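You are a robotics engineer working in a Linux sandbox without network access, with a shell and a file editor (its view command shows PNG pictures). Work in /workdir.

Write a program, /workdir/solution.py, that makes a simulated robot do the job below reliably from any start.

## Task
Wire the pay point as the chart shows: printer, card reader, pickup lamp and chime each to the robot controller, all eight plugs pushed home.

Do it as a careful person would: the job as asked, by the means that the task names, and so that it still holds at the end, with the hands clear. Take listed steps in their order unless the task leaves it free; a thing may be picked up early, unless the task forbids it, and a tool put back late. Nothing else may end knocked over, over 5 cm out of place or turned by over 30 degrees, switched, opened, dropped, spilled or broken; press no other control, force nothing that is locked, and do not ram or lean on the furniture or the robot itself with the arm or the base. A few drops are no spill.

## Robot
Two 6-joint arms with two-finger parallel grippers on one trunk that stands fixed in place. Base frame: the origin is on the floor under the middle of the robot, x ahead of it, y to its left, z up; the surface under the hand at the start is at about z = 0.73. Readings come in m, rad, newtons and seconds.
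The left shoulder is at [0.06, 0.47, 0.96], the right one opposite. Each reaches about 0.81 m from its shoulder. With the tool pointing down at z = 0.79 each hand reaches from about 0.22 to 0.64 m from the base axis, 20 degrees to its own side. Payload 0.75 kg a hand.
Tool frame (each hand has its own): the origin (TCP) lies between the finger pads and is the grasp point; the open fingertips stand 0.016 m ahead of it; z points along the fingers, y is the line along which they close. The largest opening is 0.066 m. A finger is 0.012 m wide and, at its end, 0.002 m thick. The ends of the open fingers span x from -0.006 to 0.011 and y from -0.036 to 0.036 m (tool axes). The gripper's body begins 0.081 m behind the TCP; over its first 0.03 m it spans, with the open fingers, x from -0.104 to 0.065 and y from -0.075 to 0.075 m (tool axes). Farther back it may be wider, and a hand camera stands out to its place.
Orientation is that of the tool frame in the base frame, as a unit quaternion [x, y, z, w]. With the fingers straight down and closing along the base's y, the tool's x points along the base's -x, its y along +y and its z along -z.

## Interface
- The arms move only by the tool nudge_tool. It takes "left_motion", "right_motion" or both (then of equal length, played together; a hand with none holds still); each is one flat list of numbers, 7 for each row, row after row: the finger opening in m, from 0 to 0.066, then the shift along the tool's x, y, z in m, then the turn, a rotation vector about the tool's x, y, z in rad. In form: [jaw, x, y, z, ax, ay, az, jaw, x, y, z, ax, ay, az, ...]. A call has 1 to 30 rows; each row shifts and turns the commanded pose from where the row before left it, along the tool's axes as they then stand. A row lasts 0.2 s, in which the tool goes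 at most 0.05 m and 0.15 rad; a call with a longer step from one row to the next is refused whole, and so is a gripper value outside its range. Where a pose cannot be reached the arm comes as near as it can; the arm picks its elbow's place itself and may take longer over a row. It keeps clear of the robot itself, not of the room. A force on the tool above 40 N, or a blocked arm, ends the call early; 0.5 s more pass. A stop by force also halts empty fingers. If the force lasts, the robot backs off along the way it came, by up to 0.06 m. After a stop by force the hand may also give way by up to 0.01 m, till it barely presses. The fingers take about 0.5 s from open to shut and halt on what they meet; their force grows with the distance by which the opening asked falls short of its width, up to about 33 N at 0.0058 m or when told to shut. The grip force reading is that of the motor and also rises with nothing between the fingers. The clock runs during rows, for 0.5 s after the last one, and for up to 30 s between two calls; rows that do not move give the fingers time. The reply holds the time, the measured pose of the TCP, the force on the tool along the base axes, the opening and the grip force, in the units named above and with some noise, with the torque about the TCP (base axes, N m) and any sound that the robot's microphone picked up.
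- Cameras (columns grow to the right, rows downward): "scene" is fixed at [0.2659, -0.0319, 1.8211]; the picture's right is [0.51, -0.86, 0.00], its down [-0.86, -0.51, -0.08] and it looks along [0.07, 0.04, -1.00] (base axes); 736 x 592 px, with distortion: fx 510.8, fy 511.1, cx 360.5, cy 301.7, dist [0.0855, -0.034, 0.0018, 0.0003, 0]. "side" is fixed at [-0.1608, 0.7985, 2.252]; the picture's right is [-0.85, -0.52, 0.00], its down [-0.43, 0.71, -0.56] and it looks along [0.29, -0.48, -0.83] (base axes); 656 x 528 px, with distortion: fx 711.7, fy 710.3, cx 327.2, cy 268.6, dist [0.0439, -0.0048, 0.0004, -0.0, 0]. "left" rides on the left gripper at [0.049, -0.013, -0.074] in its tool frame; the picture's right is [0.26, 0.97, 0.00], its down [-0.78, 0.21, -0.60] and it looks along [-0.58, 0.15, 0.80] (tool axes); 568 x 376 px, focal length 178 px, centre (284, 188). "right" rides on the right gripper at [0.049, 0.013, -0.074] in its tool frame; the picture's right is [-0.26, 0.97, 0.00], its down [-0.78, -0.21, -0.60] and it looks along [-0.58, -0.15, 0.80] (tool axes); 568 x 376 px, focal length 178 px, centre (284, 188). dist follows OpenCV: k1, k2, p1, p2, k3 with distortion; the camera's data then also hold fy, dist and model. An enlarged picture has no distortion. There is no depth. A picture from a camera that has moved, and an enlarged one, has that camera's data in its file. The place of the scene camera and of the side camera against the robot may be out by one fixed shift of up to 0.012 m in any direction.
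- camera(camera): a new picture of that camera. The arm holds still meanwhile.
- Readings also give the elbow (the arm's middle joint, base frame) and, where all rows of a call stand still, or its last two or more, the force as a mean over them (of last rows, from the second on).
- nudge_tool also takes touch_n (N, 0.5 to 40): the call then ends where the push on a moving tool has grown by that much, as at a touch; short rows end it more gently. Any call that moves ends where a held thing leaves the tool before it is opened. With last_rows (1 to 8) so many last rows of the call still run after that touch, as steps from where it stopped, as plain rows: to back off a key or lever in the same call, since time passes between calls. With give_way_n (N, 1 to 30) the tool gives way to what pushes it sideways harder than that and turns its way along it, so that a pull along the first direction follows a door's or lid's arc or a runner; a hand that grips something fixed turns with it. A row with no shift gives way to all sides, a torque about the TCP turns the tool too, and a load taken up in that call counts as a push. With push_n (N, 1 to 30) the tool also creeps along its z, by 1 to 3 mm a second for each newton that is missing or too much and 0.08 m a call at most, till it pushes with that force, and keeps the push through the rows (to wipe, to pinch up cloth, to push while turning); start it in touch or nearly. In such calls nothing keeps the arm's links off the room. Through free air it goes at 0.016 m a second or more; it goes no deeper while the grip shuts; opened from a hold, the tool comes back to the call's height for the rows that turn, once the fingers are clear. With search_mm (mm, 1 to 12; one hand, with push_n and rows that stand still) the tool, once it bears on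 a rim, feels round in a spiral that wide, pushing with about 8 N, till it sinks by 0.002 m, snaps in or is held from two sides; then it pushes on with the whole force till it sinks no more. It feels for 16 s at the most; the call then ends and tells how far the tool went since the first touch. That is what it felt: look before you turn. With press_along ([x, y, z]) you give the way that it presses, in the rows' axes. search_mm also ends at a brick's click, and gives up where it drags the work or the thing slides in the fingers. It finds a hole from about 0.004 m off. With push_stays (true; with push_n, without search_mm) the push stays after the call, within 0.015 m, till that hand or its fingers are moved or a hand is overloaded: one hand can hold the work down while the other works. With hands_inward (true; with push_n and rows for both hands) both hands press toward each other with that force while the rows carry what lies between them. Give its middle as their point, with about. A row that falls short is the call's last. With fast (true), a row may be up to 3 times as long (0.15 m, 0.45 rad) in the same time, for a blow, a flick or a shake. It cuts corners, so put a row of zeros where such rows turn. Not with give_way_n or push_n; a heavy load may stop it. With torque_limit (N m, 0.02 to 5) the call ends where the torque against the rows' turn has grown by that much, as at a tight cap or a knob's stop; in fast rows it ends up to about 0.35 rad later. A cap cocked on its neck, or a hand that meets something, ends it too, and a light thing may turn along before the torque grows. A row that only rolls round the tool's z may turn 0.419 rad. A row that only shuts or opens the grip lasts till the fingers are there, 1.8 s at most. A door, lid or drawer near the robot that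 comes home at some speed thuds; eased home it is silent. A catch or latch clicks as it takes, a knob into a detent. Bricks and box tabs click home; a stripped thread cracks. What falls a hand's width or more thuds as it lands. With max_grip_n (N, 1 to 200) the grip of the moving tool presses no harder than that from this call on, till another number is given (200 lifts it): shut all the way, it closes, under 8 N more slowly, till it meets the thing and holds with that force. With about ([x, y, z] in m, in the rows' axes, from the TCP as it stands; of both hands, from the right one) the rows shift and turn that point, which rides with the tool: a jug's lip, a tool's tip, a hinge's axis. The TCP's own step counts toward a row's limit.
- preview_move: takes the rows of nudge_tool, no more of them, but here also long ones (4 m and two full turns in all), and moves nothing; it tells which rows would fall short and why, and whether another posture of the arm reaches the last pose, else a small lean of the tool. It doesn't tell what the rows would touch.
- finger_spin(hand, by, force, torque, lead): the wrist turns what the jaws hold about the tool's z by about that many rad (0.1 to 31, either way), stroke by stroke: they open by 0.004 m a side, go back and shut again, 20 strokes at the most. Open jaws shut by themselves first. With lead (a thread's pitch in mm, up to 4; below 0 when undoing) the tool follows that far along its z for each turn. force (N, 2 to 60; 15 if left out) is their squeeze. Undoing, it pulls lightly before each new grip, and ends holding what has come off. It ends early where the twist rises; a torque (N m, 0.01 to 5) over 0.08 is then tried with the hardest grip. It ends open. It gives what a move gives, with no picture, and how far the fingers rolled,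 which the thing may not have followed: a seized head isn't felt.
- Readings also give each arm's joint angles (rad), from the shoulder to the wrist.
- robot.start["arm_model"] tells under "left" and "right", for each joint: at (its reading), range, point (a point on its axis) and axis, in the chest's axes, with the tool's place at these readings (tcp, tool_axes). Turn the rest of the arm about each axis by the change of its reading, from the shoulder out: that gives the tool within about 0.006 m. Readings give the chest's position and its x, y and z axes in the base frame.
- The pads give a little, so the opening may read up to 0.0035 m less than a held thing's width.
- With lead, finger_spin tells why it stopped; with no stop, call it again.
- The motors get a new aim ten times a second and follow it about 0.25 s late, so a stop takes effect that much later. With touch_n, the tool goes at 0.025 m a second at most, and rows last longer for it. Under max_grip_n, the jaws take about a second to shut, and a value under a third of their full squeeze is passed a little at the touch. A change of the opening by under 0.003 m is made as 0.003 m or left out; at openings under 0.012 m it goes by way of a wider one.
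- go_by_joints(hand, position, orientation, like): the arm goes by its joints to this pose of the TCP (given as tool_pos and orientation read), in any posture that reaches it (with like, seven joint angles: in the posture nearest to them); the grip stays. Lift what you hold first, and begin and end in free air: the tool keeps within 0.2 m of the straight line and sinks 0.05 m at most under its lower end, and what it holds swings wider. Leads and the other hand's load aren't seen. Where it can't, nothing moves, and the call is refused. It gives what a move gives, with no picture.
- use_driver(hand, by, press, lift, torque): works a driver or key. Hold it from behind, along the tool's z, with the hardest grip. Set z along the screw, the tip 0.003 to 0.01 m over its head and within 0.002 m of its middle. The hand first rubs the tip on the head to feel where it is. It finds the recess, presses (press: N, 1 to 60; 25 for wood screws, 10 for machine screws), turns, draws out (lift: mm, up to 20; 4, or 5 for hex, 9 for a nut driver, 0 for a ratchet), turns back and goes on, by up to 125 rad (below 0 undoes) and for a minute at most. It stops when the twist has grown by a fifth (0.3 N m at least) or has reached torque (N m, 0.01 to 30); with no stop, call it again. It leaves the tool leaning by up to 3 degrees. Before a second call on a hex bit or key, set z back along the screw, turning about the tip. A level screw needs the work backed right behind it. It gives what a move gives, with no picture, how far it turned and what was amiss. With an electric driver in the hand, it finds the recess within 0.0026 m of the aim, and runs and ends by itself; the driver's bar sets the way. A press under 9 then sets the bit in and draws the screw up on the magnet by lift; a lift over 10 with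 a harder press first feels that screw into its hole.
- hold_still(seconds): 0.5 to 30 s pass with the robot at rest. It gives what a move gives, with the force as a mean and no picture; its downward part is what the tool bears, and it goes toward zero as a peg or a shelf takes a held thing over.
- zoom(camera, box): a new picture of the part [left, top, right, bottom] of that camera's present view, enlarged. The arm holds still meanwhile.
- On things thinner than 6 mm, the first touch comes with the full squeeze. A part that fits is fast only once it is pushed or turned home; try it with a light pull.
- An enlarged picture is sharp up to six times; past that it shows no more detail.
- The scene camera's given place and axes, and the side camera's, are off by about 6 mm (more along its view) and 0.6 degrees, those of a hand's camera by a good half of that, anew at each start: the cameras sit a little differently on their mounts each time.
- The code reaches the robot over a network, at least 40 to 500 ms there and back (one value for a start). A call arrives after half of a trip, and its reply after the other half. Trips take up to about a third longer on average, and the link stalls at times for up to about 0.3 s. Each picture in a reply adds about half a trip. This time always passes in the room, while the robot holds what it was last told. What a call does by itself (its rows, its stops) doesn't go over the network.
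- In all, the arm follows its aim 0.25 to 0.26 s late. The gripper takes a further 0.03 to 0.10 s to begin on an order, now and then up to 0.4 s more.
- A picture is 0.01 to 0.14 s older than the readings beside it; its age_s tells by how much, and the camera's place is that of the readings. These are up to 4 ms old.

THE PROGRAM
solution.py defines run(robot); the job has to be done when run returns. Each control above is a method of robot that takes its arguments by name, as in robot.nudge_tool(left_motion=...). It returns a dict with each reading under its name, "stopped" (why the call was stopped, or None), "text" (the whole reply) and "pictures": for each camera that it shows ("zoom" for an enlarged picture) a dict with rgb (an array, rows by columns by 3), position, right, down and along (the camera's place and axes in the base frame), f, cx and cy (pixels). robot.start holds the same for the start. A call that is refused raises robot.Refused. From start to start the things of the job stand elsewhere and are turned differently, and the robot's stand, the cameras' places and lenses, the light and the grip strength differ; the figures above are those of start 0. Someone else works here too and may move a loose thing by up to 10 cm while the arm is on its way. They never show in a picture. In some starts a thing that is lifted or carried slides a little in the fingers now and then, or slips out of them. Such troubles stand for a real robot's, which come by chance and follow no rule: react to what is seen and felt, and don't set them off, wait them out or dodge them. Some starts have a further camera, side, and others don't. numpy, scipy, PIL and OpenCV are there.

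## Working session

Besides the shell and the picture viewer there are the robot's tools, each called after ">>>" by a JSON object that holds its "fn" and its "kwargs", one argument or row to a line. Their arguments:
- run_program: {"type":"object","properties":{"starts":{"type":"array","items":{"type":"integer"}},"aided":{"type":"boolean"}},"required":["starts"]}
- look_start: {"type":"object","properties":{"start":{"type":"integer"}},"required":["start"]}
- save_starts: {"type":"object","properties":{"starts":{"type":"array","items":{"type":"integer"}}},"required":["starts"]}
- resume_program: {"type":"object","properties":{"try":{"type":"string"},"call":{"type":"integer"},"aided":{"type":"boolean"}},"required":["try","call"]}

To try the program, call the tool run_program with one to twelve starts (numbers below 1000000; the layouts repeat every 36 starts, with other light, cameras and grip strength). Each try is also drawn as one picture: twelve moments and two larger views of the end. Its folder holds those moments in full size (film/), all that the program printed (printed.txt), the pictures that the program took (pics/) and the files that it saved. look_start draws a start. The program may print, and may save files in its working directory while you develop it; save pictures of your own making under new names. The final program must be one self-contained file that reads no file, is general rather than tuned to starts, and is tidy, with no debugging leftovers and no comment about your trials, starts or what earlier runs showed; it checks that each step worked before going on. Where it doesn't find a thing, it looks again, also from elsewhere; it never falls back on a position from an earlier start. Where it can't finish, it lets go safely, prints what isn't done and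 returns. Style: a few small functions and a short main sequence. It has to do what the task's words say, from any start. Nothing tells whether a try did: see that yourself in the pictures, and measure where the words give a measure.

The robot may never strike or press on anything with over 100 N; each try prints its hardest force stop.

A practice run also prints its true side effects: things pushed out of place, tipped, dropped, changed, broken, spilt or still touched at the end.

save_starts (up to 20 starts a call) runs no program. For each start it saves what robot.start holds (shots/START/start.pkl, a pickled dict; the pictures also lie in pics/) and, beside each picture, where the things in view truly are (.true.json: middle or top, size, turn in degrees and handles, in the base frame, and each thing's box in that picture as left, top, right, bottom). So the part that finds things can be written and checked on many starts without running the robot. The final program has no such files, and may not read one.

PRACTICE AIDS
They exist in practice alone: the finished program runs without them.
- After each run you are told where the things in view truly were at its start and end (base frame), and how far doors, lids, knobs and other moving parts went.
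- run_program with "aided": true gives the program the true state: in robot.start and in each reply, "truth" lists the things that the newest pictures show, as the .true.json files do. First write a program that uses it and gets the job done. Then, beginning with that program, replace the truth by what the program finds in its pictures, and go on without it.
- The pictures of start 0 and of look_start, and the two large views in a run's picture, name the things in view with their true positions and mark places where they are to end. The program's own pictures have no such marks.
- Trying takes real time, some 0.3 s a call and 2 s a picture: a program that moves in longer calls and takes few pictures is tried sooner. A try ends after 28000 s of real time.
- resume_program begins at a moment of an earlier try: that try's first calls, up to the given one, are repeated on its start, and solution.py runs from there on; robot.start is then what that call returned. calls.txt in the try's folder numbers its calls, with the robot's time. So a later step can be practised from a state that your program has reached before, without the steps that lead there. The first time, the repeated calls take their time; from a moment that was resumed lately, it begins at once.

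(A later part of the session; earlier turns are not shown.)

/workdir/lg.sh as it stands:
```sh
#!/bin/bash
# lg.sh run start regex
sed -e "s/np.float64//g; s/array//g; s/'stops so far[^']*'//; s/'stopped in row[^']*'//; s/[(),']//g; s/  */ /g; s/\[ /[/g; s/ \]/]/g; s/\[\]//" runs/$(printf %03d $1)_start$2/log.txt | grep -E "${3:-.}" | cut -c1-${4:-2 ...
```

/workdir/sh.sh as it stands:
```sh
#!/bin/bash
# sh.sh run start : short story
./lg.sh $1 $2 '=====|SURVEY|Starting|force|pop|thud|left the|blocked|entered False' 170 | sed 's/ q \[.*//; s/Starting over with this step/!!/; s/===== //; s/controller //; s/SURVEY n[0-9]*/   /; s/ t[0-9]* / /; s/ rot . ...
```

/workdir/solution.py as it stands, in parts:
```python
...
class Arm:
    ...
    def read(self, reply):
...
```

```bash
cd /workdir && ls && cat build.sh && wc -l src/*.py solution.py && ./build.sh dev && python -c "import ast;ast.parse(open('solution.py').read())"
```

```text
B.npy
an6.py
an7.py
ba.py
build.sh
calfit.py
cl.py
core.py
core_old.py
dims.py
dyn.py
ed.py
exp1.py
fing.py
fing2.py
geo.py
jt.py
kin.py
lay.py
ld.py
lg.sh
loc1.pkl
loc1.py
model0.py
mont.py
montr.py
pics
plugm.py
reach.py
rect1.py
runs
setmodel.py
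sh.sh
shots
solution.py
src
src_014
src_016
src_019
start0
stiff.py
stiff2.py
t1.py
t10.py
t11.py
t12.py
t13.py
t14.py
t15.py
t16.py
t17.py
t18.py
t19.py
t2.py
t20.py
t21.py
t22.py
t23.py
t24.py
t25.py
t26.py
t27.py
t28.py
t29.py
t3.py
t30.py
t31.py
t4.py
t5.py
t6.py
t7.py
t8.py
t9.py
tri.py
v
vis.py
#!/bin/bash
# build.sh [dev|expN.py]: core.py is the final program; with an argument, solution.py gets the logging too
cd /workdir/src; cat a_geometry.py b_lettering.py c_plugs.py d_arm.py e_scene.py f_handling.py f_forecast.py g_plan.py > ../core.py
if [ -z "$1" ]; then cp ../core.py ../solution.py; elif [ "$1" = dev ]; then cat ../core.py dev.py dev2.py > ../solution.py; else cat ../core.py dev.py dev2.py $1 > ../solution.py; fi
   112 src/a_geometry.py
   126 src/b_lettering.py
   123 src/c_plugs.py
   255 src/d_arm.py
    61 src/dev.py
    39 src/dev2.py
   116 src/e_scene.py
    17 src/exp2.py
    95 src/exp3.py
    39 src/exp4.py
   120 src/exp5.py
    43 src/exp6.py
    46 src/exp7.py
    34 src/exp8.py
   111 src/f_forecast.py
   237 src/f_handling.py
   262 src/g_plan.py
    28 src/old_dev2.py
   119 src/old_handling.py
  1442 solution.py
  3425 total
```

```bash
cd /workdir && cat src/f_handling.py
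```

```text
# ---------------------------------------------------------------- handling a plug

# The corner of a finger that comes nearest the table, and how far behind a plug's shoulder it belongs.
LOW, GRASP = np.array([7.5, 0, 16]) * MM, 0.019
SPARE = 0.018
# Heights on the way down to a grip, and the share of the joints' play that is left at each.
DESCENT = (0.05, 0.6), (0.02, 0.2)


def heading(pose):
    return np.arctan2(pose[1, 0], pose[0, 0])


def home(socket):
    """The pose of a plug that is home in this socket."""
    return frame(np.array([0, SOCKETS[socket][0], SOCKET_HEIGHT]) * MM)


def astride(lead, plug, tilt, above=0.0):
    """The tool with its fingers either side of a plug, or so far above that."""
    pose = hand_pose((0, 0, 0), heading(plug), tilt)
    pose[:3, 3] = carry(plug, -X * GRASP) + Z * (above + 0.0007 - lead.height / 2) - carry(pose, LOW)
    return pose


def sight(arm, lead, plug, spreads, least=0.55):
    """Looks closely at a plug that is not in the hand; gives its pose, or None."""
    arm.locate(arm.look([0, plug[1, 3], 0.03], 2))
    return best_fit(arm.look(carry(plug, -X * 0.012), 3.5), lead, plug, spreads, least)


def sink(arm, pose, short):
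    """Lowers the open fingers toward pose, unless the hand meets something."""
    arm.near(pose, short)
    if arm.wrench[2] > 9 and (arm.tool() - pose)[2, 3] > 0.005:
        raise Trouble(f"something is under the {arm.side} hand")


def pinch(arm, pose):
    """Lowers the fingers the last bit of the way to pose and shuts them, without bearing on the table."""
    sink(arm, frame(Z * 0.009) @ pose, 0)
    for _ in range(3):
        sink(arm, pose, 0)
        if (arm.tool() - pose)[2, 3] < (0.0035 if arm.wrench[2] > 4 else 0.001):
            break
    if (arm.tool() - pose)[2, 3] > 0.004:
        raise Trouble(f"something is under the {arm.side} fingers")
    if arm.wrench[2] > 4:
        arm.press(arm.tool(), Z, arm.tool()[:3, 3])
    arm.grip(0)


def check_grip(arm, lead):
    if not -0.003 < arm.width - lead.width < -0.0002:
        raise Trouble(f"the fingers do not hold the {lead.colour} plug alone")


def look_at_held(arm, lead, held):
    check_grip(arm, lead)
    return arm.look(carry(arm.tool() @ held, [-0.004, 0, 0.002]), 3.6)


def take(arm, lead, plug, tilt, spreads):
    """Grips a plug; gives its pose in the hand."""
    arm.jaw = lead.width + SPARE
    arm.go(frame(-X * 0.02) @ astride(lead, plug, tilt, 0.1))
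    sense = arm.senses(astride(lead, plug, tilt), -Z)
    for above, short in DESCENT:
        sink(arm, astride(lead, plug, tilt, above), short * sense)
        plug = sight(arm, lead, plug, spreads)
        if plug is None:
            raise Trouble(f"the {lead.colour} plug is not where it was seen")
    pinch(arm, astride(lead, plug, tilt, max(lead.height / 2 + 0.0008 - plug[2, 3], 0)))
    check_grip(arm, lead)
    held = inv(arm.tool()) @ plug
    held[:3, :3], held[1, 3] = hand_pose((0, 0, 0), 0, tilt)[:3, :3].T, 0
    return held


def lift(arm, lead, held):
    """Draws a gripped plug back, from under what may hang over its nose, and raises it."""
    back = -0.035 * (arm.tool() @ held)[:3, 0]
    arm.go(frame([min(back[0], 0), back[1], 0.008]) @ arm.tool(), 0.02)
    x, _, z = arm.tool()[:3, 3]
    arm.go(frame([min(-0.07 - x, 0), 0, 0.09 - z]) @ arm.tool(), 0.02)
    view = look_at_held(arm, lead, held)
    if overlaid(view, lead, arm.tool(view.q) @ held) > 0.1:
        raise Trouble(f"another cable is caught in the fingers with the {lead.colour} plug")


def lower(arm):
    """Brings the fingers straight down to the table."""
    for height in (0.012, 0.002):
        arm.near(frame(Z * min(height - carry(arm.tool(), LOW)[2], 0)) @ arm.tool(), 0)


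def let_go(arm):
    arm.grip(min(max(arm.jaw, arm.width + SPARE), OPEN))
    arm.go(frame([-0.012, 0, 0.05]) @ arm.tool(), 0.02)


def give_up(arm):
    """Sets down what the fingers hold, clear of the devices, and takes the hand away."""
    with suppress(Trouble):
        if arm.jaw == 0 and arm.width > 0.002 and carry(arm.tool(), LOW)[2] > 0.015:
            arm.go(frame(X * min(-0.11 - arm.tool()[0, 3], 0)) @ arm.tool(), 0.02)
            lower(arm)
    with suppress(Trouble):
        let_go(arm)


def relay(arm, lead, plug, tilt, spot):
    """Lays a plug down at another spot."""
    lift(arm, lead, take(arm, lead, plug, tilt, LYING))
    arm.go(astride(lead, spot, tilt, 0.06), 0.025)
    lower(arm)
    let_go(arm)


def tug(arm, pose, shift):
    """Grips a cable with the tool at pose and draws it along, with the fingers above other cables."""
    arm.jaw = 0.026
    arm.go(frame([-0.02, 0, 0.1]) @ pose)
    arm.locate(arm.look([0, pose[1, 3], 0.03], 2))
    sense = arm.senses(pose, -Z)
    for above, short in DESCENT:
        sink(arm, frame(Z * above) @ pose, short * sense)
    pinch(arm, pose)
    if not 0.001 < arm.width < 0.009:
        raise Trouble("the fingers do not hold the cable alone")
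    arm.go(frame(Z * 0.028) @ pose, 0.02)
    arm.go(frame(shift + Z * 0.028) @ pose, 0.015)
    lower(arm)
    let_go(arm)


class Insertion:
    """A held plug on its way into a socket. Depths are those of its tip behind the device's face."""

    def __init__(self, arm, lead, held, socket):
        self.arm, self.lead, self.home = arm, lead, home(socket)
        self.held = self.first = held
        arm.heard.clear()

    def at(self, depth):
        return frame(X * (depth - self.lead.reach)) @ self.home @ inv(self.held)

    def tip(self):
        return carry(self.arm.tool() @ self.held, X * self.lead.reach) - self.home[:3, 3]

    def look(self, first=False):
        """Sees how the plug sits in the fingers now, and where the hand is."""
        arm, lead = self.arm, self.lead
        view = look_at_held(arm, lead, self.held)
        tool = arm.tool(view.q)
        plug = best_fit(view, lead, tool @ self.held, HELD[first:])
        if plug is None:
            raise Trouble(f"the {lead.colour} plug does not show well in the fingers")
        view.hidden += [carry(plug, lead.body), carry(plug, lead.tip)]
        arm.locate(view)
        self.held = inv(tool) @ plug
        slip = step(self.first, self.held)
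        if not -0.22 < slip[4] < 0.45 or not -0.006 < slip[0] < 0.009:
            raise Trouble(f"the {lead.colour} plug has slid in the fingers")

    def line_up(self):
        """Comes down over any cables to just before the socket."""
        arm = self.arm
        arm.go(frame(Z * 0.04) @ self.at(-0.055), 0.025)
        arm.locate(arm.look(self.home[:3, 3], 2))
        self.look()
        sense = arm.senses(self.at(0), X)
        arm.near(frame(Z * 0.005) @ self.at(-0.028), sense)
        arm.near(self.at(-0.02), 0.4 * sense)
        arm.near(self.at(-0.014), 0.2 * sense, 0.012)
        self.look()
        for depth in (-0.006, -0.0025):
            arm.near(self.at(depth), 0, 0.012)
        if norm(self.tip()[1:]) > 0.0006:
            arm.near(self.at(-0.0015), 0, 0.012)

    def enter(self):
        """Puts the tip into the socket, feeling for it if the tip lands on the rim."""
        self.arm.near(self.at(0.0035), 0, 0.012)
        if self.tip()[0] < 0.0012 and norm(self.tip()[1:]) < 0.003:
            self.arm.play([self.arm.q] * 3, push_n=8, search_mm=3, press_along=self.held[:3, 0].tolist())
            if "snap" not in self.arm.heard:
                self.look()
        return self.tip()[0] > 0.0012 and norm(self.tip()[1:]) < 0.003 or "snap" in self.arm.heard

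    def lean(self, depth, force):
        self.arm.press(self.at(depth), X * force, self.home[:3, 3])

    def push_home(self):
        """Pushes straight along the plug, harder as it resists, till it snaps in; then seats it firmly."""
        force = 4
        while "snap" not in self.arm.heard and force < 27 and self.tip()[0] < self.lead.reach - 0.0005:
            depth = self.tip()[0]
            self.lean(depth + 0.001, force)
            force += 3 * (self.tip()[0] < depth + 0.0007)
        for further, force in ((0.001, 12), (0.001, 17), (0, 0)):
            self.lean(self.tip()[0] + further, force)


def plug_in(arm, lead, plug, tilt, socket):
    """Takes a plug from the table to its socket. Once it is in there, it is let go of and never pulled."""
    insertion = Insertion(arm, lead, take(arm, lead, plug, tilt, LYING), socket)
    lift(arm, lead, insertion.held)
    insertion.look(first=True)
    for _ in range(3):
        insertion.line_up()
        if insertion.enter():
            with suppress(Trouble):
                insertion.push_home()
            return let_go(arm)
        arm.go(frame(-X * 0.015) @ arm.tool(), 0.012)
    raise Trouble(f"the {lead.colour} plug does not find {socket}")


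def push_again(arm, lead, plug, tilt, socket):
    """Pushes home a plug that is in its socket already."""
    with suppress(Trouble):
        Insertion(arm, lead, take(arm, lead, plug, tilt, PLUGGED), socket).push_home()
    let_go(arm)


def inspect(arm, lead, socket):
    """The pose of the plug that is in this socket, or None."""
    arm.jaw = OPEN
    for back, tilt in ((0.025, 0.2), (0.035, 0.5)):
        arm.go(frame(-X * back) @ astride(lead, home(socket), tilt, 0.05))
        plug = sight(arm, lead, frame(-X * 0.002) @ home(socket), PLUGGED, 0.65)
        if plug is not None:
            return plug
    return None
```

```bash
cd /workdir && cat src/g_plan.py
```

```text
# ---------------------------------------------------------------- what to do next

# How far the fingers may lean forward, on a plug and on a cable.
TILTS, UPRIGHT = np.radians([0, 10, 16, 22, 26, 32, 38]), np.radians([6, 20])
MOST_STEPS = 40


def hand_points(jaw):
    """Points round the fingers and on the front of the gripper's body."""
    cuts = [finger(side, jaw, length)[3:] for side in (-1, 1) for length in (0, 7, 15, 25, 40, 60, 80, 97)]
    fingers = [grid(*np.linspace(cut.min(0), cut.max(0), 3).T[:2], cut[:1, 2]) for cut in cuts]
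    return np.concatenate([*fingers, grid(np.linspace(-104, 65, 6), np.linspace(-75, 75, 5), [-81]) * MM])


def tilts_for(lead):
    """The tilts for plugging in; the white plug's outline is clear only with its tip hidden behind it."""
    return TILTS[TILTS > np.radians(30 if lead is WHITE else 20)]


def tail(plug):
    return behind(end_of(plug))


class Wiring:
    """What is plugged in so far, and the choice of the next step."""

    def __init__(self, arms):
        self.arms, self.scene, self.loose, self.forecast = arms, None, {}, None
        self.plugged, self.deepest, self.tugged = {}, dict.fromkeys(SOCKETS, -0.001), []
        self.tries, self.setbacks, self.dice = Counter(), Counter(), np.random.default_rng(0)

    def seated(self, socket):
        """Whether the socket's plug is in and has not crept back; after two further pushes, that is its cable's pull."""
        least = self.deepest[socket] - 0.001 if self.tries["push", socket] < 2 else -0.0025
        return socket in self.plugged and self.plugged[socket][0, 3] > least

    def missing(self):
        return [socket for socket in SOCKETS if not self.seated(socket)]

    def use(self, arm):
        """Gets the other arm out of this one's way."""
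        for other in self.arms:
            if other is not arm and (other.tool()[1, 3] - other.middle) * other.sign < 0.36:
                other.go(lookout(other, 0.4))
        return arm

    def overlook(self, sides):
        """Pictures of the table from both hands, each time from slightly different places."""
        for arm in sorted(self.arms, key=lambda arm: abs(arm.tool()[1, 3] - arm.middle)):
            self.use(arm).jaw = OPEN
            for side in sides:
                arm.go(frame(self.dice.uniform(-0.025, 0.025, 3)) @ lookout(arm, side))
                view = arm.look([-0.12, arm.middle + 0.88 * side * arm.sign, 0], 1.8)
                arm.locate(view)
                yield view

    def miscounted(self):
        return [lead for lead in LEADS if len(self.scene.plugs[lead]) + len(self.plugged.keys() & lead.sockets) != 2]

    def survey(self):
        """Finds the plugs; where they do not add up, looks at the sockets and at the table again from elsewhere."""
        self.scene = self.forecast = None
        views = list(self.overlook([0.13, 0.4]))
        self.scene = Scene(views)
        self.check_all(self.miscounted())
        if self.miscounted():
            self.scene = Scene([*views, *self.overlook([0.25])])

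    def check(self, lead, socket):
        arm = max(self.arms, key=lambda arm: (home(socket)[1, 3] - arm.middle) * arm.sign)
        plug = inspect(self.use(arm), lead, socket)
        self.plugged.pop(socket, None)
        if plug is not None:
            self.plugged[socket], self.deepest[socket] = plug, max(plug[0, 3], self.deepest[socket])

    def check_all(self, leads=LEADS):
        pairs = [(lead, socket) for lead in leads for socket in lead.sockets if self.tries["plug", socket]]
        for lead, socket in sorted(pairs, key=lambda pair: SOCKETS[pair[1]]):
            self.check(lead, socket)

    def strain(self, arm, lead, plug, tilt):
        """How ill it suits an arm to hold a plug so; infinite if it cannot, or would hit something."""
        pose = astride(lead, plug, tilt)
        points = carry(pose, hand_points(lead.width + SPARE))
        plugs = [other[:3, 3] + [[-0.045, -0.008, -0.008], [0, 0.008, 0.008]]
                 for other in self.plugged.values() if norm((other - plug)[:3, 3]) > 0.02]
        if any(((points > low - 0.005) & (points < high + 0.005)).all(1).any() for low, high in [*BOXES, CHART, *plugs]):
            return np.inf
        q = arm.joints(pose)
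        if q is None or q[1] > 1.16 or q[2] < 0.45 or abs(q[3]) > 2.2 or q[4] < 0.2:
            return np.inf
        beyond_ease = np.maximum([q[1] - 1.04, 0.9 - q[2], abs(q[3]) - 1.2, 0.35 - q[4]], 0)
        return beyond_ease @ [6, 1, 0.5, 2] + (0.3 * tilt if tilt else 1)

    def easiest(self, lead, plugs, tilts=TILTS):
        """The least strain, with its arm and tilt, of taking a plug at the first pose and holding it at the last."""
        weights = [0.3] * (len(plugs) - 1) + [1]
        return min(((sum(weight * self.strain(arm, lead, plug, tilt) for weight, plug in zip(weights, plugs)), arm, tilt)
                    for arm in self.arms for tilt in tilts), key=lambda way: way[0])

    def share_out(self):
        """Tells the plugs on the table their sockets, so that no cable crosses itself."""
        self.loose = {}
        for lead in LEADS:
            free = [socket for socket in lead.sockets if socket not in self.plugged]
            plugs = sorted(self.scene.plugs[lead][:len(free)], key=lambda plug: -tail(plug)[1])
            if len(plugs) < len(free):
                free.sort(key=lambda socket: sum(abs(home(socket) - plug)[1, 3] for plug in plugs))
            self.loose.update(zip(free, plugs))
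        self.forecast = Forecast(self.scene, self.loose)

    def detour(self, lead, plug, socket):
        """The strain that it adds if the hand which takes a plug where it lies also has to plug it in."""
        direct, best = (self.easiest(lead, poses, tilts_for(lead))[0] for poses in ([plug, home(socket)], [home(socket)]))
        return direct - best if direct < np.inf else np.inf

    def parking(self, lead, socket):
        """The best spot to lay a plug down on the way to its socket, with its cost."""
        plug, ideal, best = self.loose[socket], np.array([-0.13, home(socket)[1, 3], lead.height / 2]), (np.inf, None)
        places = ideal + grid([-0.07, -0.035, 0, 0.035], np.arange(-0.12, 0.13, 0.03), [0])
        spots = [frame(place) for place in places if norm(place - plug[:3, 3]) > 0.05]
        costs = [self.forecast.regret(lead, socket, spot) + 3 * self.scene.covered(lead, spot, -50, 15) + 2 * norm(spot[:3, 3] - ideal)
                 for spot in spots]
        for cost, spot in sorted(zip(costs, spots), key=lambda way: way[0]):
            if cost < best[0]:
                cost += 0.5 * self.easiest(lead, [plug, spot])[0] + min(self.detour(lead, spot, socket) * 1.5, 1)
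                best = min(best, (cost, spot), key=lambda way: way[0])
        return best

    def options(self, lead, socket):
        """The steps that would get a socket its plug: cost, name and action."""
        plug, draw_out = self.loose.get(socket), partial(self.draw_out, lead, socket)
        if socket in self.plugged:
            yield -4, "push", partial(self.connect, push_again, lead, self.plugged[socket], socket)
        elif plug is None:
            yield 0.5 if self.plugged.keys() & lead.sockets else -2, "fetch", draw_out
        elif self.easiest(lead, [plug])[0] == np.inf:
            yield -3, "free", draw_out
        else:
            direct = self.detour(lead, plug, socket) < (np.inf if self.tries["move", socket] else 0.5)
            cost, spot = self.parking(lead, socket)
            move = cost + (0.5 if direct else -0.2)
            covered = self.scene.covered(lead, plug) or self.setbacks[socket] > 1
            plug_now = self.forecast.regret(lead, socket) if direct else np.inf
            yield plug_now + 0.6 * covered, "plug", partial(self.connect, plug_in, lead, plug, socket)
            yield move + 0.6 * covered, "move", partial(self.park, lead, plug, spot)
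            yield min(plug_now, move, 3) + 1.8 * (not covered), "free", draw_out

    def connect(self, action, lead, plug, socket):
        _, arm, tilt = self.easiest(lead, [plug, home(socket)], tilts_for(lead))
        action(self.use(arm), lead, plug, tilt, socket)
        self.check(lead, socket)

    def park(self, lead, plug, spot):
        _, arm, tilt = self.easiest(lead, [plug, spot])
        relay(self.use(arm), lead, plug, tilt, spot)

    def holds(self, lead, plug, partners):
        """Where the lead's cable can be gripped: bare stretches first, near the plug or else far from its partner."""
        def rank(spot):
            ends = [-norm(spot[:2, 3] - tail(partner)) for partner in partners] if plug is None else [norm(spot[:2, 3] - tail(plug))]
            tried = sum(norm((spot - other)[:3, 3]) < 0.025 for other in self.tugged)
            return sum(ends) + 2 * max(spot[0, 3] + 0.06, 0) + 0.1 * tried

        spots = sorted(self.scene.cable(lead), key=rank)[:180:3]
        return sorted(spots, key=partial(self.scene.covered, lead))

    def draw_out(self, lead, socket):
        """Draws a plug that is hidden, covered or hard to get at into the open by its cable."""
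        plug, mate = self.loose.get(socket), lead.sockets[socket == lead.sockets[0]]
        partners = [plugs[mate] for plugs in (self.loose, self.plugged) if mate in plugs]
        for spot in self.holds(lead, plug, partners):
            if self.easiest(lead, [spot], UPRIGHT)[0] == np.inf:
                continue
            end = frame([spot[0, 3] + 0.09, *spot[1:3, 3]]) if plug is None else plug
            leash = max(CABLE - 0.05 - norm(spot[:2, 3] - tail(end)), norm(spot[:2, 3] - tail(home(mate))))
            ways = []
            for shift in grid([0, -0.04, -0.08, -0.12], [-0.06, 0, 0.06], [0])[np.arange(12) != 1]:
                way, after = [frame(shift * share) @ spot for share in (0.25, 0.5, 0.75, 1)], frame(shift) @ end
                strain, arm, tilt = self.easiest(lead, [spot, way[1], way[3]], UPRIGHT)
                taut = mate in self.plugged and norm(way[3][:2, 3] - tail(home(mate))) > leash
                if strain < np.inf and not taut and way[3][0, 3] > -0.28:
                    cost = (0.4 * sum(self.scene.covered(lead, pose) for pose in way) + self.scene.covered(lead, after, -35, 10)
                            + 0.6 * self.forecast.regret(lead, socket, after) + min(self.easiest(lead, [after])[0], 2)
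                            + 5 * abs(after[0, 3] + 0.11) + 4 * abs(shift[1]) + 0.2 * self.dice.random())
                    ways.append((cost, arm, tilt, shift))
            if ways:
                _, arm, tilt, shift = min(ways, key=lambda way: way[0])
                self.tugged.append(spot)
                return tug(self.use(arm), astride(lead, spot, tilt), shift)
        raise Trouble(f"there is no stretch of the {lead.colour} cable to take it by")

    def advance(self):
        """Looks over the table and takes the best next step."""
        self.survey()
        self.share_out()
        steps = [(cost + 0.7 * self.tries[name, socket], name, socket, action) for lead in LEADS for socket in lead.sockets
                 if socket in self.missing() for cost, name, action in self.options(lead, socket)]
        if steps:
            _, name, socket, action = min(steps, key=lambda option: option[0])
            self.tries[name, socket] += 1
            self.setbacks[socket] += 1
            action()
            self.setbacks[socket] = 0

    def finished(self):
        """Whether all plugs are home, on a second look at each."""
        if not self.missing():
            self.check_all()
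        return not self.missing()


def lookout(arm, side):
    """A pose high over the table, so far to the arm's side of the robot's middle."""
    return hand_pose([-0.2, arm.middle + side * arm.sign, 0.35], -0.25 * arm.sign, 0.03)


def calibrate(arm):
    """Learns how the camera sits on the hand and where the devices are."""
    for x, y in ((-0.22, 0.25), (-0.26, 0.15), (-0.2, 0.35)):
        arm.go(hand_pose([x, y * arm.sign, 0.16], 0, 0))
        if arm.find_fingers():
            break
    seen = 0
    for x, y, z in ((-0.17, 0.25, 0.17), (-0.14, 0.1, 0.12), (-0.17, 0.18, 0.14), (-0.2, 0.3, 0.15), (-0.2, 0.1, 0.15)):
        arm.go(hand_pose([x, y * arm.sign, z], 0, 0.65))
        seen += arm.locate(arm.look([0, y * arm.sign, 0.035], 2))
        if seen == 2:
            return
    raise Trouble(f"the {arm.side} camera does not find the devices")


def wire(wiring):
    """Takes step after step; after one that goes wrong, it lets go safely and looks afresh."""
    for _ in range(MOST_STEPS):
        try:
            wiring.advance()
            if wiring.finished():
                return
        except (Trouble, ValueError) as trouble:
            print(f"Starting over with this step: {trouble}.")
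            for arm in wiring.arms:
                if arm.tool()[2, 3] < 0.2:
                    give_up(arm)


def run(robot):
    faces = Faces()
    wiring = Wiring([Arm(robot, side, faces) for side in ("left", "right")])
    try:
        for arm in wiring.arms:
            calibrate(wiring.use(arm))
    except Trouble as trouble:
        print(f"Nothing is wired: {trouble}.")
        return
    wire(wiring)
    for arm in wiring.arms:
        with suppress(Trouble):
            arm.go(lookout(arm, 0.4))
    print(f"Not plugged in: {', '.join(wiring.missing())}." if wiring.missing() else "All eight plugs are home.")
```

>>> {"fn": "run_program", "kwargs": {
  "starts": [213,192,195,181,187,196,201,203]
}}

```text
start 213: the program ran to its end; ended at 1380 s after 651 calls; force stops 0; side effects: none; picture: runs/020_start213/film.png
truly, at the start (base frame, m): blue lead middle [0.321, 0.01, 0.733]; blue plug middle [0.455, -0.034, 0.737], turned -72.0 degrees; blue plug middle [0.405, 0.122, 0.737], turned -72.0 degrees; white lead middle [0.358, 0.404, 0.733]; white plug middle [0.454, 0.304, 0.736], turned -100.0 degrees; white plug middle [0.482, 0.466, 0.736], turned -100.0 degrees; red lead middle [0.395, -0.371, 0.733]; red plug middle [0.436, -0.239, 0.736], turned -53.0 degrees; red plug middle [0.534, -0.37, 0.736], turned -53.0 degrees; green lead middle [0.364, -0.09, 0.733]; green plug middle [0.444, 0.027, 0.736], turned -70.0 degrees; green plug middle [0.5, -0.127, 0.736], turned -70.0 degrees
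truly, at the end (base frame, m): blue lead middle [0.424, 0.25, 0.752]; blue plug middle [0.526, 0.129, 0.772], turned -91.0 degrees; blue plug middle [0.527, 0.372, 0.772], turned -90.0 degrees; white lead middle [0.416, 0.162, 0.749]; white plug middle [0.524, 0.076, 0.772], turned -91.0 degrees; white plug middle [0.524, 0.24, 0.772], turned -90.0 degrees; red lead middle [0.415, -0.06, 0.748]; red plug middle [0.525, 0.024, 0.772], turned -90.0 degrees; red plug middle [0.525, -0.14, 0.771], turned -91.0 degrees; green lead middle [0.424, -0.147, 0.748]; green plug middle [0.527, -0.028, 0.772], turned -90.0 degrees; green plug middle [0.527, -0.265, 0.772], turned -90.0 degrees
All eight plugs are home. 13 steps 1 troubles

start 192: the program ran to its end; ended at 1444 s after 644 calls; force stops 0; side effects: none; picture: runs/020_start192/film.png
truly, at the start (base frame, m): blue lead middle [0.307, -0.012, 0.733]; blue plug middle [0.375, -0.134, 0.737], turned -115.0 degrees; blue plug middle [0.444, 0.014, 0.737], turned -115.0 degrees; white lead middle [0.367, 0.2, 0.733]; white plug middle [0.486, 0.13, 0.736], turned -84.0 degrees; white plug middle [0.47, 0.293, 0.736], turned -84.0 degrees; red lead middle [0.373, -0.49, 0.733]; red plug middle [0.503, -0.442, 0.736], turned -106.0 degrees; red plug middle [0.458, -0.6, 0.736], turned -106.0 degrees; green lead middle [0.384, -0.294, 0.733]; green plug middle [0.501, -0.217, 0.736], turned -92.0 degrees; green plug middle [0.495, -0.381, 0.736], turned -92.0 degrees
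truly, at the end (base frame, m): blue lead middle [0.424, 0.049, 0.748]; blue plug middle [0.526, -0.071, 0.772], turned -91.0 degrees; blue plug middle [0.527, 0.172, 0.772], turned -90.0 degrees; white lead middle [0.416, -0.041, 0.75]; white plug middle [0.524, -0.125, 0.772], turned -88.0 degrees; white plug middle [0.524, 0.041, 0.773], turned -93.0 degrees; red lead middle [0.415, -0.26, 0.748]; red plug middle [0.525, -0.176, 0.772], turned -90.0 degrees; red plug middle [0.525, -0.34, 0.772], turned -90.0 degrees; green lead middle [0.424, -0.345, 0.748]; green plug middle [0.527, -0.228, 0.772], turned -90.0 degrees; green plug middle [0.527, -0.465, 0.772], turned -90.0 degrees
All eight plugs are home. 14 steps 0 troubles

start 195: the program ran to its end; ended at 1428 s after 701 calls; force stops 0; side effects: none; picture: runs/020_start195/film.png
truly, at the start (base frame, m): blue lead middle [0.378, -0.009, 0.733]; blue plug middle [0.51, -0.055, 0.737], turned -73.0 degrees; blue plug middle [0.463, 0.102, 0.737], turned -73.0 degrees; white lead middle [0.266, 0.233, 0.733]; white plug middle [0.397, 0.186, 0.736], turned -74.0 degrees; white plug middle [0.35, 0.344, 0.736], turned -74.0 degrees; red lead middle [0.371, -0.287, 0.733]; red plug middle [0.503, -0.242, 0.736], turned -107.0 degrees; red plug middle [0.454, -0.398, 0.736], turned -107.0 degrees; green lead middle [0.326, -0.086, 0.734]; green plug middle [0.42, 0.019, 0.736], turned -76.0 degrees; green plug middle [0.456, -0.14, 0.736], turned -77.0 degrees
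truly, at the end (base frame, m): blue lead middle [0.424, 0.248, 0.752]; blue plug middle [0.527, 0.128, 0.772], turned -90.0 degrees; blue plug middle [0.527, 0.372, 0.772], turned -90.0 degrees; white lead middle [0.416, 0.162, 0.749]; white plug middle [0.524, 0.076, 0.772], turned -90.0 degrees; white plug middle [0.524, 0.24, 0.772], turned -90.0 degrees; red lead middle [0.416, -0.057, 0.748]; red plug middle [0.524, 0.025, 0.773], turned -93.0 degrees; red plug middle [0.524, -0.14, 0.771], turned -91.0 degrees; green lead middle [0.424, -0.145, 0.748]; green plug middle [0.527, -0.028, 0.772], turned -90.0 degrees; green plug middle [0.527, -0.265, 0.772], turned -90.0 degrees
All eight plugs are home. 15 steps 1 troubles

start 181: the program ran to its end; ended at 1469 s after 711 calls; force stops 0; side effects: none; picture: runs/020_start181/film.png
truly, at the start (base frame, m): blue lead middle [0.402, 0.011, 0.733]; blue plug middle [0.502, -0.075, 0.737], turned -93.0 degrees; blue plug middle [0.511, 0.089, 0.737], turned -93.0 degrees; white lead middle [0.355, 0.365, 0.733]; white plug middle [0.397, 0.233, 0.736], turned -126.0 degrees; white plug middle [0.494, 0.366, 0.736], turned -126.0 degrees; red lead middle [0.289, -0.31, 0.733]; red plug middle [0.379, -0.205, 0.736], turned -77.0 degrees; red plug middle [0.416, -0.365, 0.736], turned -77.0 degrees; green lead middle [0.29, -0.073, 0.733]; green plug middle [0.36, 0.049, 0.736], turned -66.0 degrees; green plug middle [0.428, -0.1, 0.736], turned -66.0 degrees; wiring chart middle [0.754, -0.133, 0.863], turned -86.0 degrees
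truly, at the end (base frame, m): blue lead middle [0.433, 0.151, 0.748]; blue plug middle [0.526, 0.028, 0.772], turned -91.0 degrees; blue plug middle [0.527, 0.272, 0.772], turned -90.0 degrees; white lead middle [0.416, 0.059, 0.75]; white plug middle [0.524, -0.024, 0.773], turned -90.0 degrees; white plug middle [0.524, 0.14, 0.772], turned -91.0 degrees; red lead middle [0.415, -0.159, 0.75]; red plug middle [0.524, -0.077, 0.773], turned -88.0 degrees; red plug middle [0.525, -0.24, 0.772], turned -90.0 degrees; green lead middle [0.423, -0.24, 0.749]; green plug middle [0.527, -0.128, 0.771], turned -90.0 degrees; green plug middle [0.527, -0.365, 0.772], turned -90.0 degrees
All eight plugs are home. 15 steps 1 troubles

start 187: the program ran to its end; ended at 1413 s after 689 calls; force stops 0; side effects: none; picture: runs/020_start187/film.png
truly, at the start (base frame, m): blue lead middle [0.372, -0.017, 0.733]; blue plug middle [0.486, -0.098, 0.737], turned -90.0 degrees; blue plug middle [0.486, 0.066, 0.737], turned -87.0 degrees; white lead middle [0.279, 0.321, 0.733]; white plug middle [0.324, 0.19, 0.736], turned -125.0 degrees; white plug middle [0.417, 0.324, 0.736], turned -125.0 degrees; red lead middle [0.434, -0.403, 0.733]; red plug middle [0.509, -0.287, 0.736], turned -69.0 degrees; red plug middle [0.568, -0.44, 0.736], turned -69.0 degrees; green lead middle [0.354, -0.07, 0.733]; green plug middle [0.459, 0.015, 0.736], turned -87.0 degrees; green plug middle [0.478, -0.147, 0.736], turned -89.0 degrees
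truly, at the end (base frame, m): blue lead middle [0.427, 0.145, 0.747]; blue plug middle [0.527, 0.028, 0.772], turned -90.0 degrees; blue plug middle [0.526, 0.272, 0.772], turned -90.0 degrees; white lead middle [0.416, 0.054, 0.75]; white plug middle [0.523, -0.026, 0.773], turned -84.0 degrees; white plug middle [0.524, 0.14, 0.772], turned -90.0 degrees; red lead middle [0.415, -0.156, 0.748]; red plug middle [0.525, -0.076, 0.772], turned -90.0 degrees; red plug middle [0.525, -0.24, 0.771], turned -90.0 degrees; green lead middle [0.424, -0.247, 0.749]; green plug middle [0.527, -0.128, 0.772], turned -90.0 degrees; green plug middle [0.527, -0.365, 0.772], turned -90.0 degrees
All eight plugs are home. 16 steps 0 troubles

start 196: the program ran to its end; ended at 1510 s after 648 calls; force stops 0; side effects: none; picture: runs/020_start196/film.png
truly, at the start (base frame, m): blue lead middle [0.318, 0.027, 0.733]; blue plug middle [0.452, -0.015, 0.737], turned -72.0 degrees; blue plug middle [0.4, 0.141, 0.737], turned -72.0 degrees; white lead middle [0.397, 0.227, 0.733]; white plug middle [0.54, 0.198, 0.736], turned -61.0 degrees; white plug middle [0.461, 0.342, 0.736], turned -61.0 degrees; red lead middle [0.425, -0.188, 0.734]; red plug middle [0.565, -0.179, 0.736], turned -124.0 degrees; red plug middle [0.461, -0.332, 0.736], turned -133.0 degrees; green lead middle [0.379, -0.192, 0.733]; green plug middle [0.48, -0.095, 0.736], turned -82.0 degrees; green plug middle [0.503, -0.257, 0.736], turned -82.0 degrees
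truly, at the end (base frame, m): blue lead middle [0.425, 0.15, 0.748]; blue plug middle [0.526, 0.028, 0.772], turned -90.0 degrees; blue plug middle [0.526, 0.272, 0.772], turned -90.0 degrees; white lead middle [0.416, 0.066, 0.75]; white plug middle [0.523, -0.026, 0.773], turned -85.0 degrees; white plug middle [0.524, 0.14, 0.772], turned -90.0 degrees; red lead middle [0.416, -0.16, 0.748]; red plug middle [0.525, -0.076, 0.772], turned -90.0 degrees; red plug middle [0.525, -0.24, 0.772], turned -90.0 degrees; green lead middle [0.424, -0.247, 0.748]; green plug middle [0.527, -0.128, 0.772], turned -90.0 degrees; green plug middle [0.527, -0.365, 0.772], turned -90.0 degrees
All eight plugs are home. 14 steps 0 troubles

start 201: the program ran to its end; ended at 1458 s after 684 calls; force stops 0; side effects: none; picture: runs/020_start201/film.png
truly, at the start (base frame, m): blue lead middle [0.301, -0.016, 0.733]; blue plug middle [0.4, -0.121, 0.737], turned -99.0 degrees; blue plug middle [0.424, 0.048, 0.737], turned -99.0 degrees; white lead middle [0.41, 0.318, 0.733]; white plug middle [0.482, 0.2, 0.736], turned -112.0 degrees; white plug middle [0.544, 0.351, 0.736], turned -112.0 degrees; red lead middle [0.425, -0.208, 0.733]; red plug middle [0.562, -0.181, 0.736], turned -115.0 degrees; red plug middle [0.491, -0.329, 0.736], turned -116.0 degrees; green lead middle [0.334, -0.194, 0.734]; green plug middle [0.41, -0.071, 0.736], turned -64.0 degrees; green plug middle [0.467, -0.224, 0.736], turned -68.0 degrees
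truly, at the end (base frame, m): blue lead middle [0.424, 0.152, 0.749]; blue plug middle [0.526, 0.029, 0.773], turned -94.0 degrees; blue plug middle [0.527, 0.272, 0.772], turned -90.0 degrees; white lead middle [0.415, 0.065, 0.749]; white plug middle [0.525, -0.024, 0.772], turned -90.0 degrees; white plug middle [0.524, 0.141, 0.772], turned -92.0 degrees; red lead middle [0.416, -0.156, 0.748]; red plug middle [0.525, -0.076, 0.772], turned -90.0 degrees; red plug middle [0.525, -0.24, 0.772], turned -90.0 degrees; green lead middle [0.423, -0.244, 0.749]; green plug middle [0.527, -0.128, 0.772], turned -90.0 degrees; green plug middle [0.527, -0.365, 0.772], turned -91.0 degrees
All eight plugs are home. 16 steps 0 troubles

start 203: the program ran to its end; ended at 1400 s after 641 calls; force stops 0; side effects: none; picture: runs/020_start203/film.png
truly, at the start (base frame, m): blue lead middle [0.362, -0.098, 0.733]; blue plug middle [0.501, -0.114, 0.737], turned -61.0 degrees; blue plug middle [0.421, 0.029, 0.737], turned -61.0 degrees; white lead middle [0.396, 0.306, 0.733]; white plug middle [0.484, 0.199, 0.736], turned -104.0 degrees; white plug middle [0.524, 0.358, 0.736], turned -104.0 degrees; red lead middle [0.493, -0.355, 0.733]; red plug middle [0.629, -0.288, 0.736], turned -107.0 degrees; red plug middle [0.581, -0.444, 0.736], turned -107.0 degrees; green lead middle [0.319, -0.172, 0.734]; green plug middle [0.396, -0.055, 0.736], turned -68.0 degrees; green plug middle [0.455, -0.207, 0.736], turned -69.0 degrees
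truly, at the end (base frame, m): blue lead middle [0.423, 0.152, 0.752]; blue plug middle [0.525, 0.029, 0.773], turned -94.0 degrees; blue plug middle [0.526, 0.272, 0.772], turned -90.0 degrees; white lead middle [0.416, 0.062, 0.749]; white plug middle [0.524, -0.024, 0.773], turned -90.0 degrees; white plug middle [0.524, 0.14, 0.772], turned -90.0 degrees; red lead middle [0.424, -0.194, 0.75]; red plug middle [0.524, -0.076, 0.771], turned -90.0 degrees; red plug middle [0.524, -0.24, 0.771], turned -90.0 degrees; green lead middle [0.423, -0.239, 0.748]; green plug middle [0.527, -0.128, 0.772], turned -90.0 degrees; green plug middle [0.527, -0.365, 0.772], turned -90.0 degrees
All eight plugs are home. 14 steps 0 troubles
```

```bash
cd /workdir && python t26.py 20 2>&1 | tail -80; for s in 187 196; do ./sh.sh 20 $s 2>&1 | head -60; done
```

```text
blue 16 before [-4.8 -4.7 -4.3 -3.  -2. ] at snap [-1.7 -1.3 -0.5  0.   0.4] relaxed [-0.7 -0.2  0.4] force [16. 19. 19.] [-20.4 -13.7 -11.2]
green 16 before [-5.1 -4.9 -4.3 -3.1 -1.9] at snap [-2.  -1.9 -0.4  0.2  0.4] relaxed [-1.1 -0.2  0.3] force [16. 19. 22.] [-25.3 -12.6 -10. ]
white 15 before [-5.2 -4.9 -3.2 -2.2 -1.9] at snap [-1.8 -1.7 -0.8 -0.4 -0.3] relaxed [-1.2 -0.5 -0.3] force [ 4. 13. 19.] [-18.3 -12.5  -5.4]
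red 5 before [-4.5 -4.3 -3.8 -2.1 -1.9] at snap [-1.4 -1.3 -0.1  0.5  0.8] relaxed [-0.4  0.2  1.6] force [ 4. 16. 19.] [-16.4 -11.1  -5.3]
controller NET    8 first [-0.9 -0.9 -0.4 -0.1 -0.1] last [-1.2 -1.2 -0.5 -0.1 -0.1] pitch [-31.7  -7.   42.9] yaw [-75.7 -72.8 -12.6  -4.9  -4.2]
lamp POWER        8 first [-0.6 -0.5 -0.3  0.   0.1] last [-0.6 -0.6 -0.3  0.   0. ] pitch [-90.5 -39.6  -7.7] yaw [-5.1 -4.3 -1.7  2.1  2.3]
chime IN          8 first [0.5 0.6 0.9 0.9 0.9] last [0.5 0.6 0.8 1.  1.1] pitch [-73.2 -53.5 -44.2] yaw [-11.4  -6.4   1.8   4.4   5. ]
reader DATA       8 first [-1.1 -1.  -0.5 -0.4 -0.4] last [-1.1 -1.  -0.5 -0.4 -0.3] pitch [-10.5  -4.   28.4] yaw [-61.1 -40.2  -6.   -2.9  -2.8]
controller PAY    8 first [-1.9 -1.8 -0.8 -0.7 -0.6] last [-1.9 -1.7 -0.7 -0.6 -0.5] pitch [-8.2 17.8 34.9] yaw [-16.5 -11.7   7.   96.  107.5]
printer NET       8 first [0.4 0.4 0.6 0.9 1. ] last [0.4 0.5 0.6 1.1 1.3] pitch [-48.4 -28.5 -10.1] yaw [-8.4 -2.8  1.   6.1 11.8]
controller SOUND  8 first [-0.3 -0.3 -0.1  0.2  0.2] last [-0.7 -0.5 -0.1  0.1  0.2] pitch [-36.  -23.9  -1. ] yaw [-0.8 -0.7  2.5  7.2  8.9]
controller LAMP   8 first [-4.  -1.5  0.1  0.4  0.5] last [-0.8 -0.6 -0.1  0.3  0.3] pitch [-54.9 -22.   30.8] yaw [-56.  -18.8  -0.3  17.7  50.6]
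    b:-40 -48 0-40 117 2 g:-68 66 2-49 -97 0 w:-204 233 -34-109 367 -34 r:42 -387 21-16 -233 21
tug n27 R -73 -251 -170 [-0.08 0.06 0.]
    b:-40 -48 0-40 117 2 g:-68 66 3-49 -97 1 w:-204 233 -35-109 367 -34 r:-90 -173 2639 -389 0
tug n49 R -72 -394 -170 [-0.12 0. 0.]
    b:-40 -49 -2-41 117 2 g:-68 65 2-49 -97 1 w:-204 233 -34-109 367 -34 r:-90 -172 31-78 -389 0
relay n73 R red -78 -389 0 -200 -281 0 tilt 10
    b:-41 117 2-40 -47 0 g:-49 -97 1-69 65 1 w:-204 233 -35-109 367 -35 r:-189 -282 0-92 -181 -5
relay n100 L white -109 367 -35 -200 311 0 tilt 10
    b:-40 -46 2-40 117 1 g:-69 64 2-49 -97 1 w:-206 237 12-202 307 -11 r:-190 -282 0-92 -181 -6
relay n127 R blue -40 -46 2 -130 18 0 tilt 10
    b:-128 25 26-41 117 2 g:-87 65 -5-53 -99 -8 w:-207 238 12-202 306 -10 r:-190 -282 0-92 -181 -6
plug_in n156 L blue -41 117 2 printer NET tilt 22
    b:-96 18 -57 g:-86 -77 -43-92 78 -53 w:-207 237 13-202 310 -10 r:-190 -282 0-92 -181 -6
relay n213 L green -92 78 -53 -200 41 0 tilt 10
    b:-96 19 -58 g:-200 37 0-91 -66 5 w:-207 237 13-202 306 -15 r:-92 -181 -6-190 -282 0
relay n242 L white -207 237 13 -200 86 0 tilt 10
    b:-96 19 -59 g:-200 37 0-91 -66 4 w:-200 80 -2-201 312 17 r:-190 -282 0-92 -180 -6
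plug_in n271 L blue -96 19 -59 NET tilt 32
    g:-200 37 0-91 -66 4 w:-200 80 -1-201 311 13 r:-190 -282 0-92 -180 -5
plug_in n326 R green -91 -66 4 chime IN tilt 22
    g:-203 16 87 w:-200 80 -1-201 312 14 r:-92 -180 -6-190 -282 0
plug_in n380 L white -201 312 14 reader DATA tilt 32
    g:-203 17 87 w:-194 57 -36 r:-92 -181 -6-190 -282 0
plug_in n431 R red -92 -181 -6 LAMP tilt 22
    g:-199 -1 92 w:-195 58 -36 r:-184 -302 -59C
plug_in n476 R green -199 -1 92 SOUND tilt 22
    w:-194 57 -36 r:-186 -303 -62
plug_in n532 R red -186 -303 -62 lamp POWER tilt 22
    w:-195 58 -36
relay n579 R white -195 58 -36 -130 26 0 tilt 10
    w:-129 25 -19
plug_in n609 R white -129 25 -19 PAY tilt 32
    b:-75 38 18-127 196 18 g:-25 -208 7-47 -43 7C w:13 256 27-64 399 27 r:-68 -294 -4337 -138 -34
tug n29 L -72 214 -160 [-0.12 0.06 0.]
    b:-127 196 18-75 39 18 g:-25 -208 7-47 -43 7C w:-64 396 6-96 306 22 r:-68 -294 -4337 -138 -32
tug n52 R -129 -73 -140 [-0.12 0. 0.]
    b:-75 39 17-127 195 17 g:-25 -208 7-47 -43 8 w:-64 396 6-95 307 22 r:-94 -261 -31-64 -93 -19
relay n75 L blue -127 195 17 -165 233 0 tilt 10
    b:-162 236 11-75 38 1 g:-47 -43 7-25 -207 7 w:-64 397 6-96 307 23 r:-94 -262 -31-64 -94 -19
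relay n106 R red -64 -94 -19 -130 -26 0 tilt 10
    b:-162 236 11-75 38 1 g:-25 -208 7-47 -44 8 w:-64 396 6-95 306 22 r:-130 -21 1-95 -262 -25
relay n137 R red -95 -262 -25 -200 -251 0 tilt 10
    b:-163 236 11-75 39 2 g:-24 -208 6-47 -44 7 w:-64 397 7-95 306 23 r:-129 -20 11-194 -250 -10
plug_in n166 L blue -75 39 2 NET tilt 38
    b:-162 241 27 g:-47 -44 7-24 -207 7 w:-64 396 6-95 306 22 r:-194 -250 -10-129 -20 11
plug_in n221 R green -24 -207 7 chime IN tilt 26
    b:-162 242 27 g:-50 -42 33 w:-95 307 23-64 396 5 r:-194 -250 -10-129 -20 11
plug_in n274 R red -194 -250 -10 lamp POWER tilt 22
    b:-161 242 28 g:-49 -42 33 w:-64 396 6-95 307 23 r:-130 -17 16
plug_in n320 R green -49 -42 33 SOUND tilt 22
    b:-162 242 28 w:-64 396 6-95 306 23 r:-130 -16 19
plug_in n377 R red -130 -16 19 LAMP tilt 22
    b:-161 242 29 w:-64 397 7-96 306 23
relay n426 L white -96 306 23 -130 26 0 tilt 26
    b:-162 242 29 w:-102 349 49-127 15 -20
plug_in n456 L white -102 349 49 reader DATA tilt 32
    b:-162 243 30C w:-127 15 -21
plug_in n503 R white -127 15 -21 PAY tilt 38
 entered False n530 tip [-0.72 3.35 -1.45]
    b:-161 242 30
plug_in n568 L blue -161 242 30 printer NET tilt 22
```

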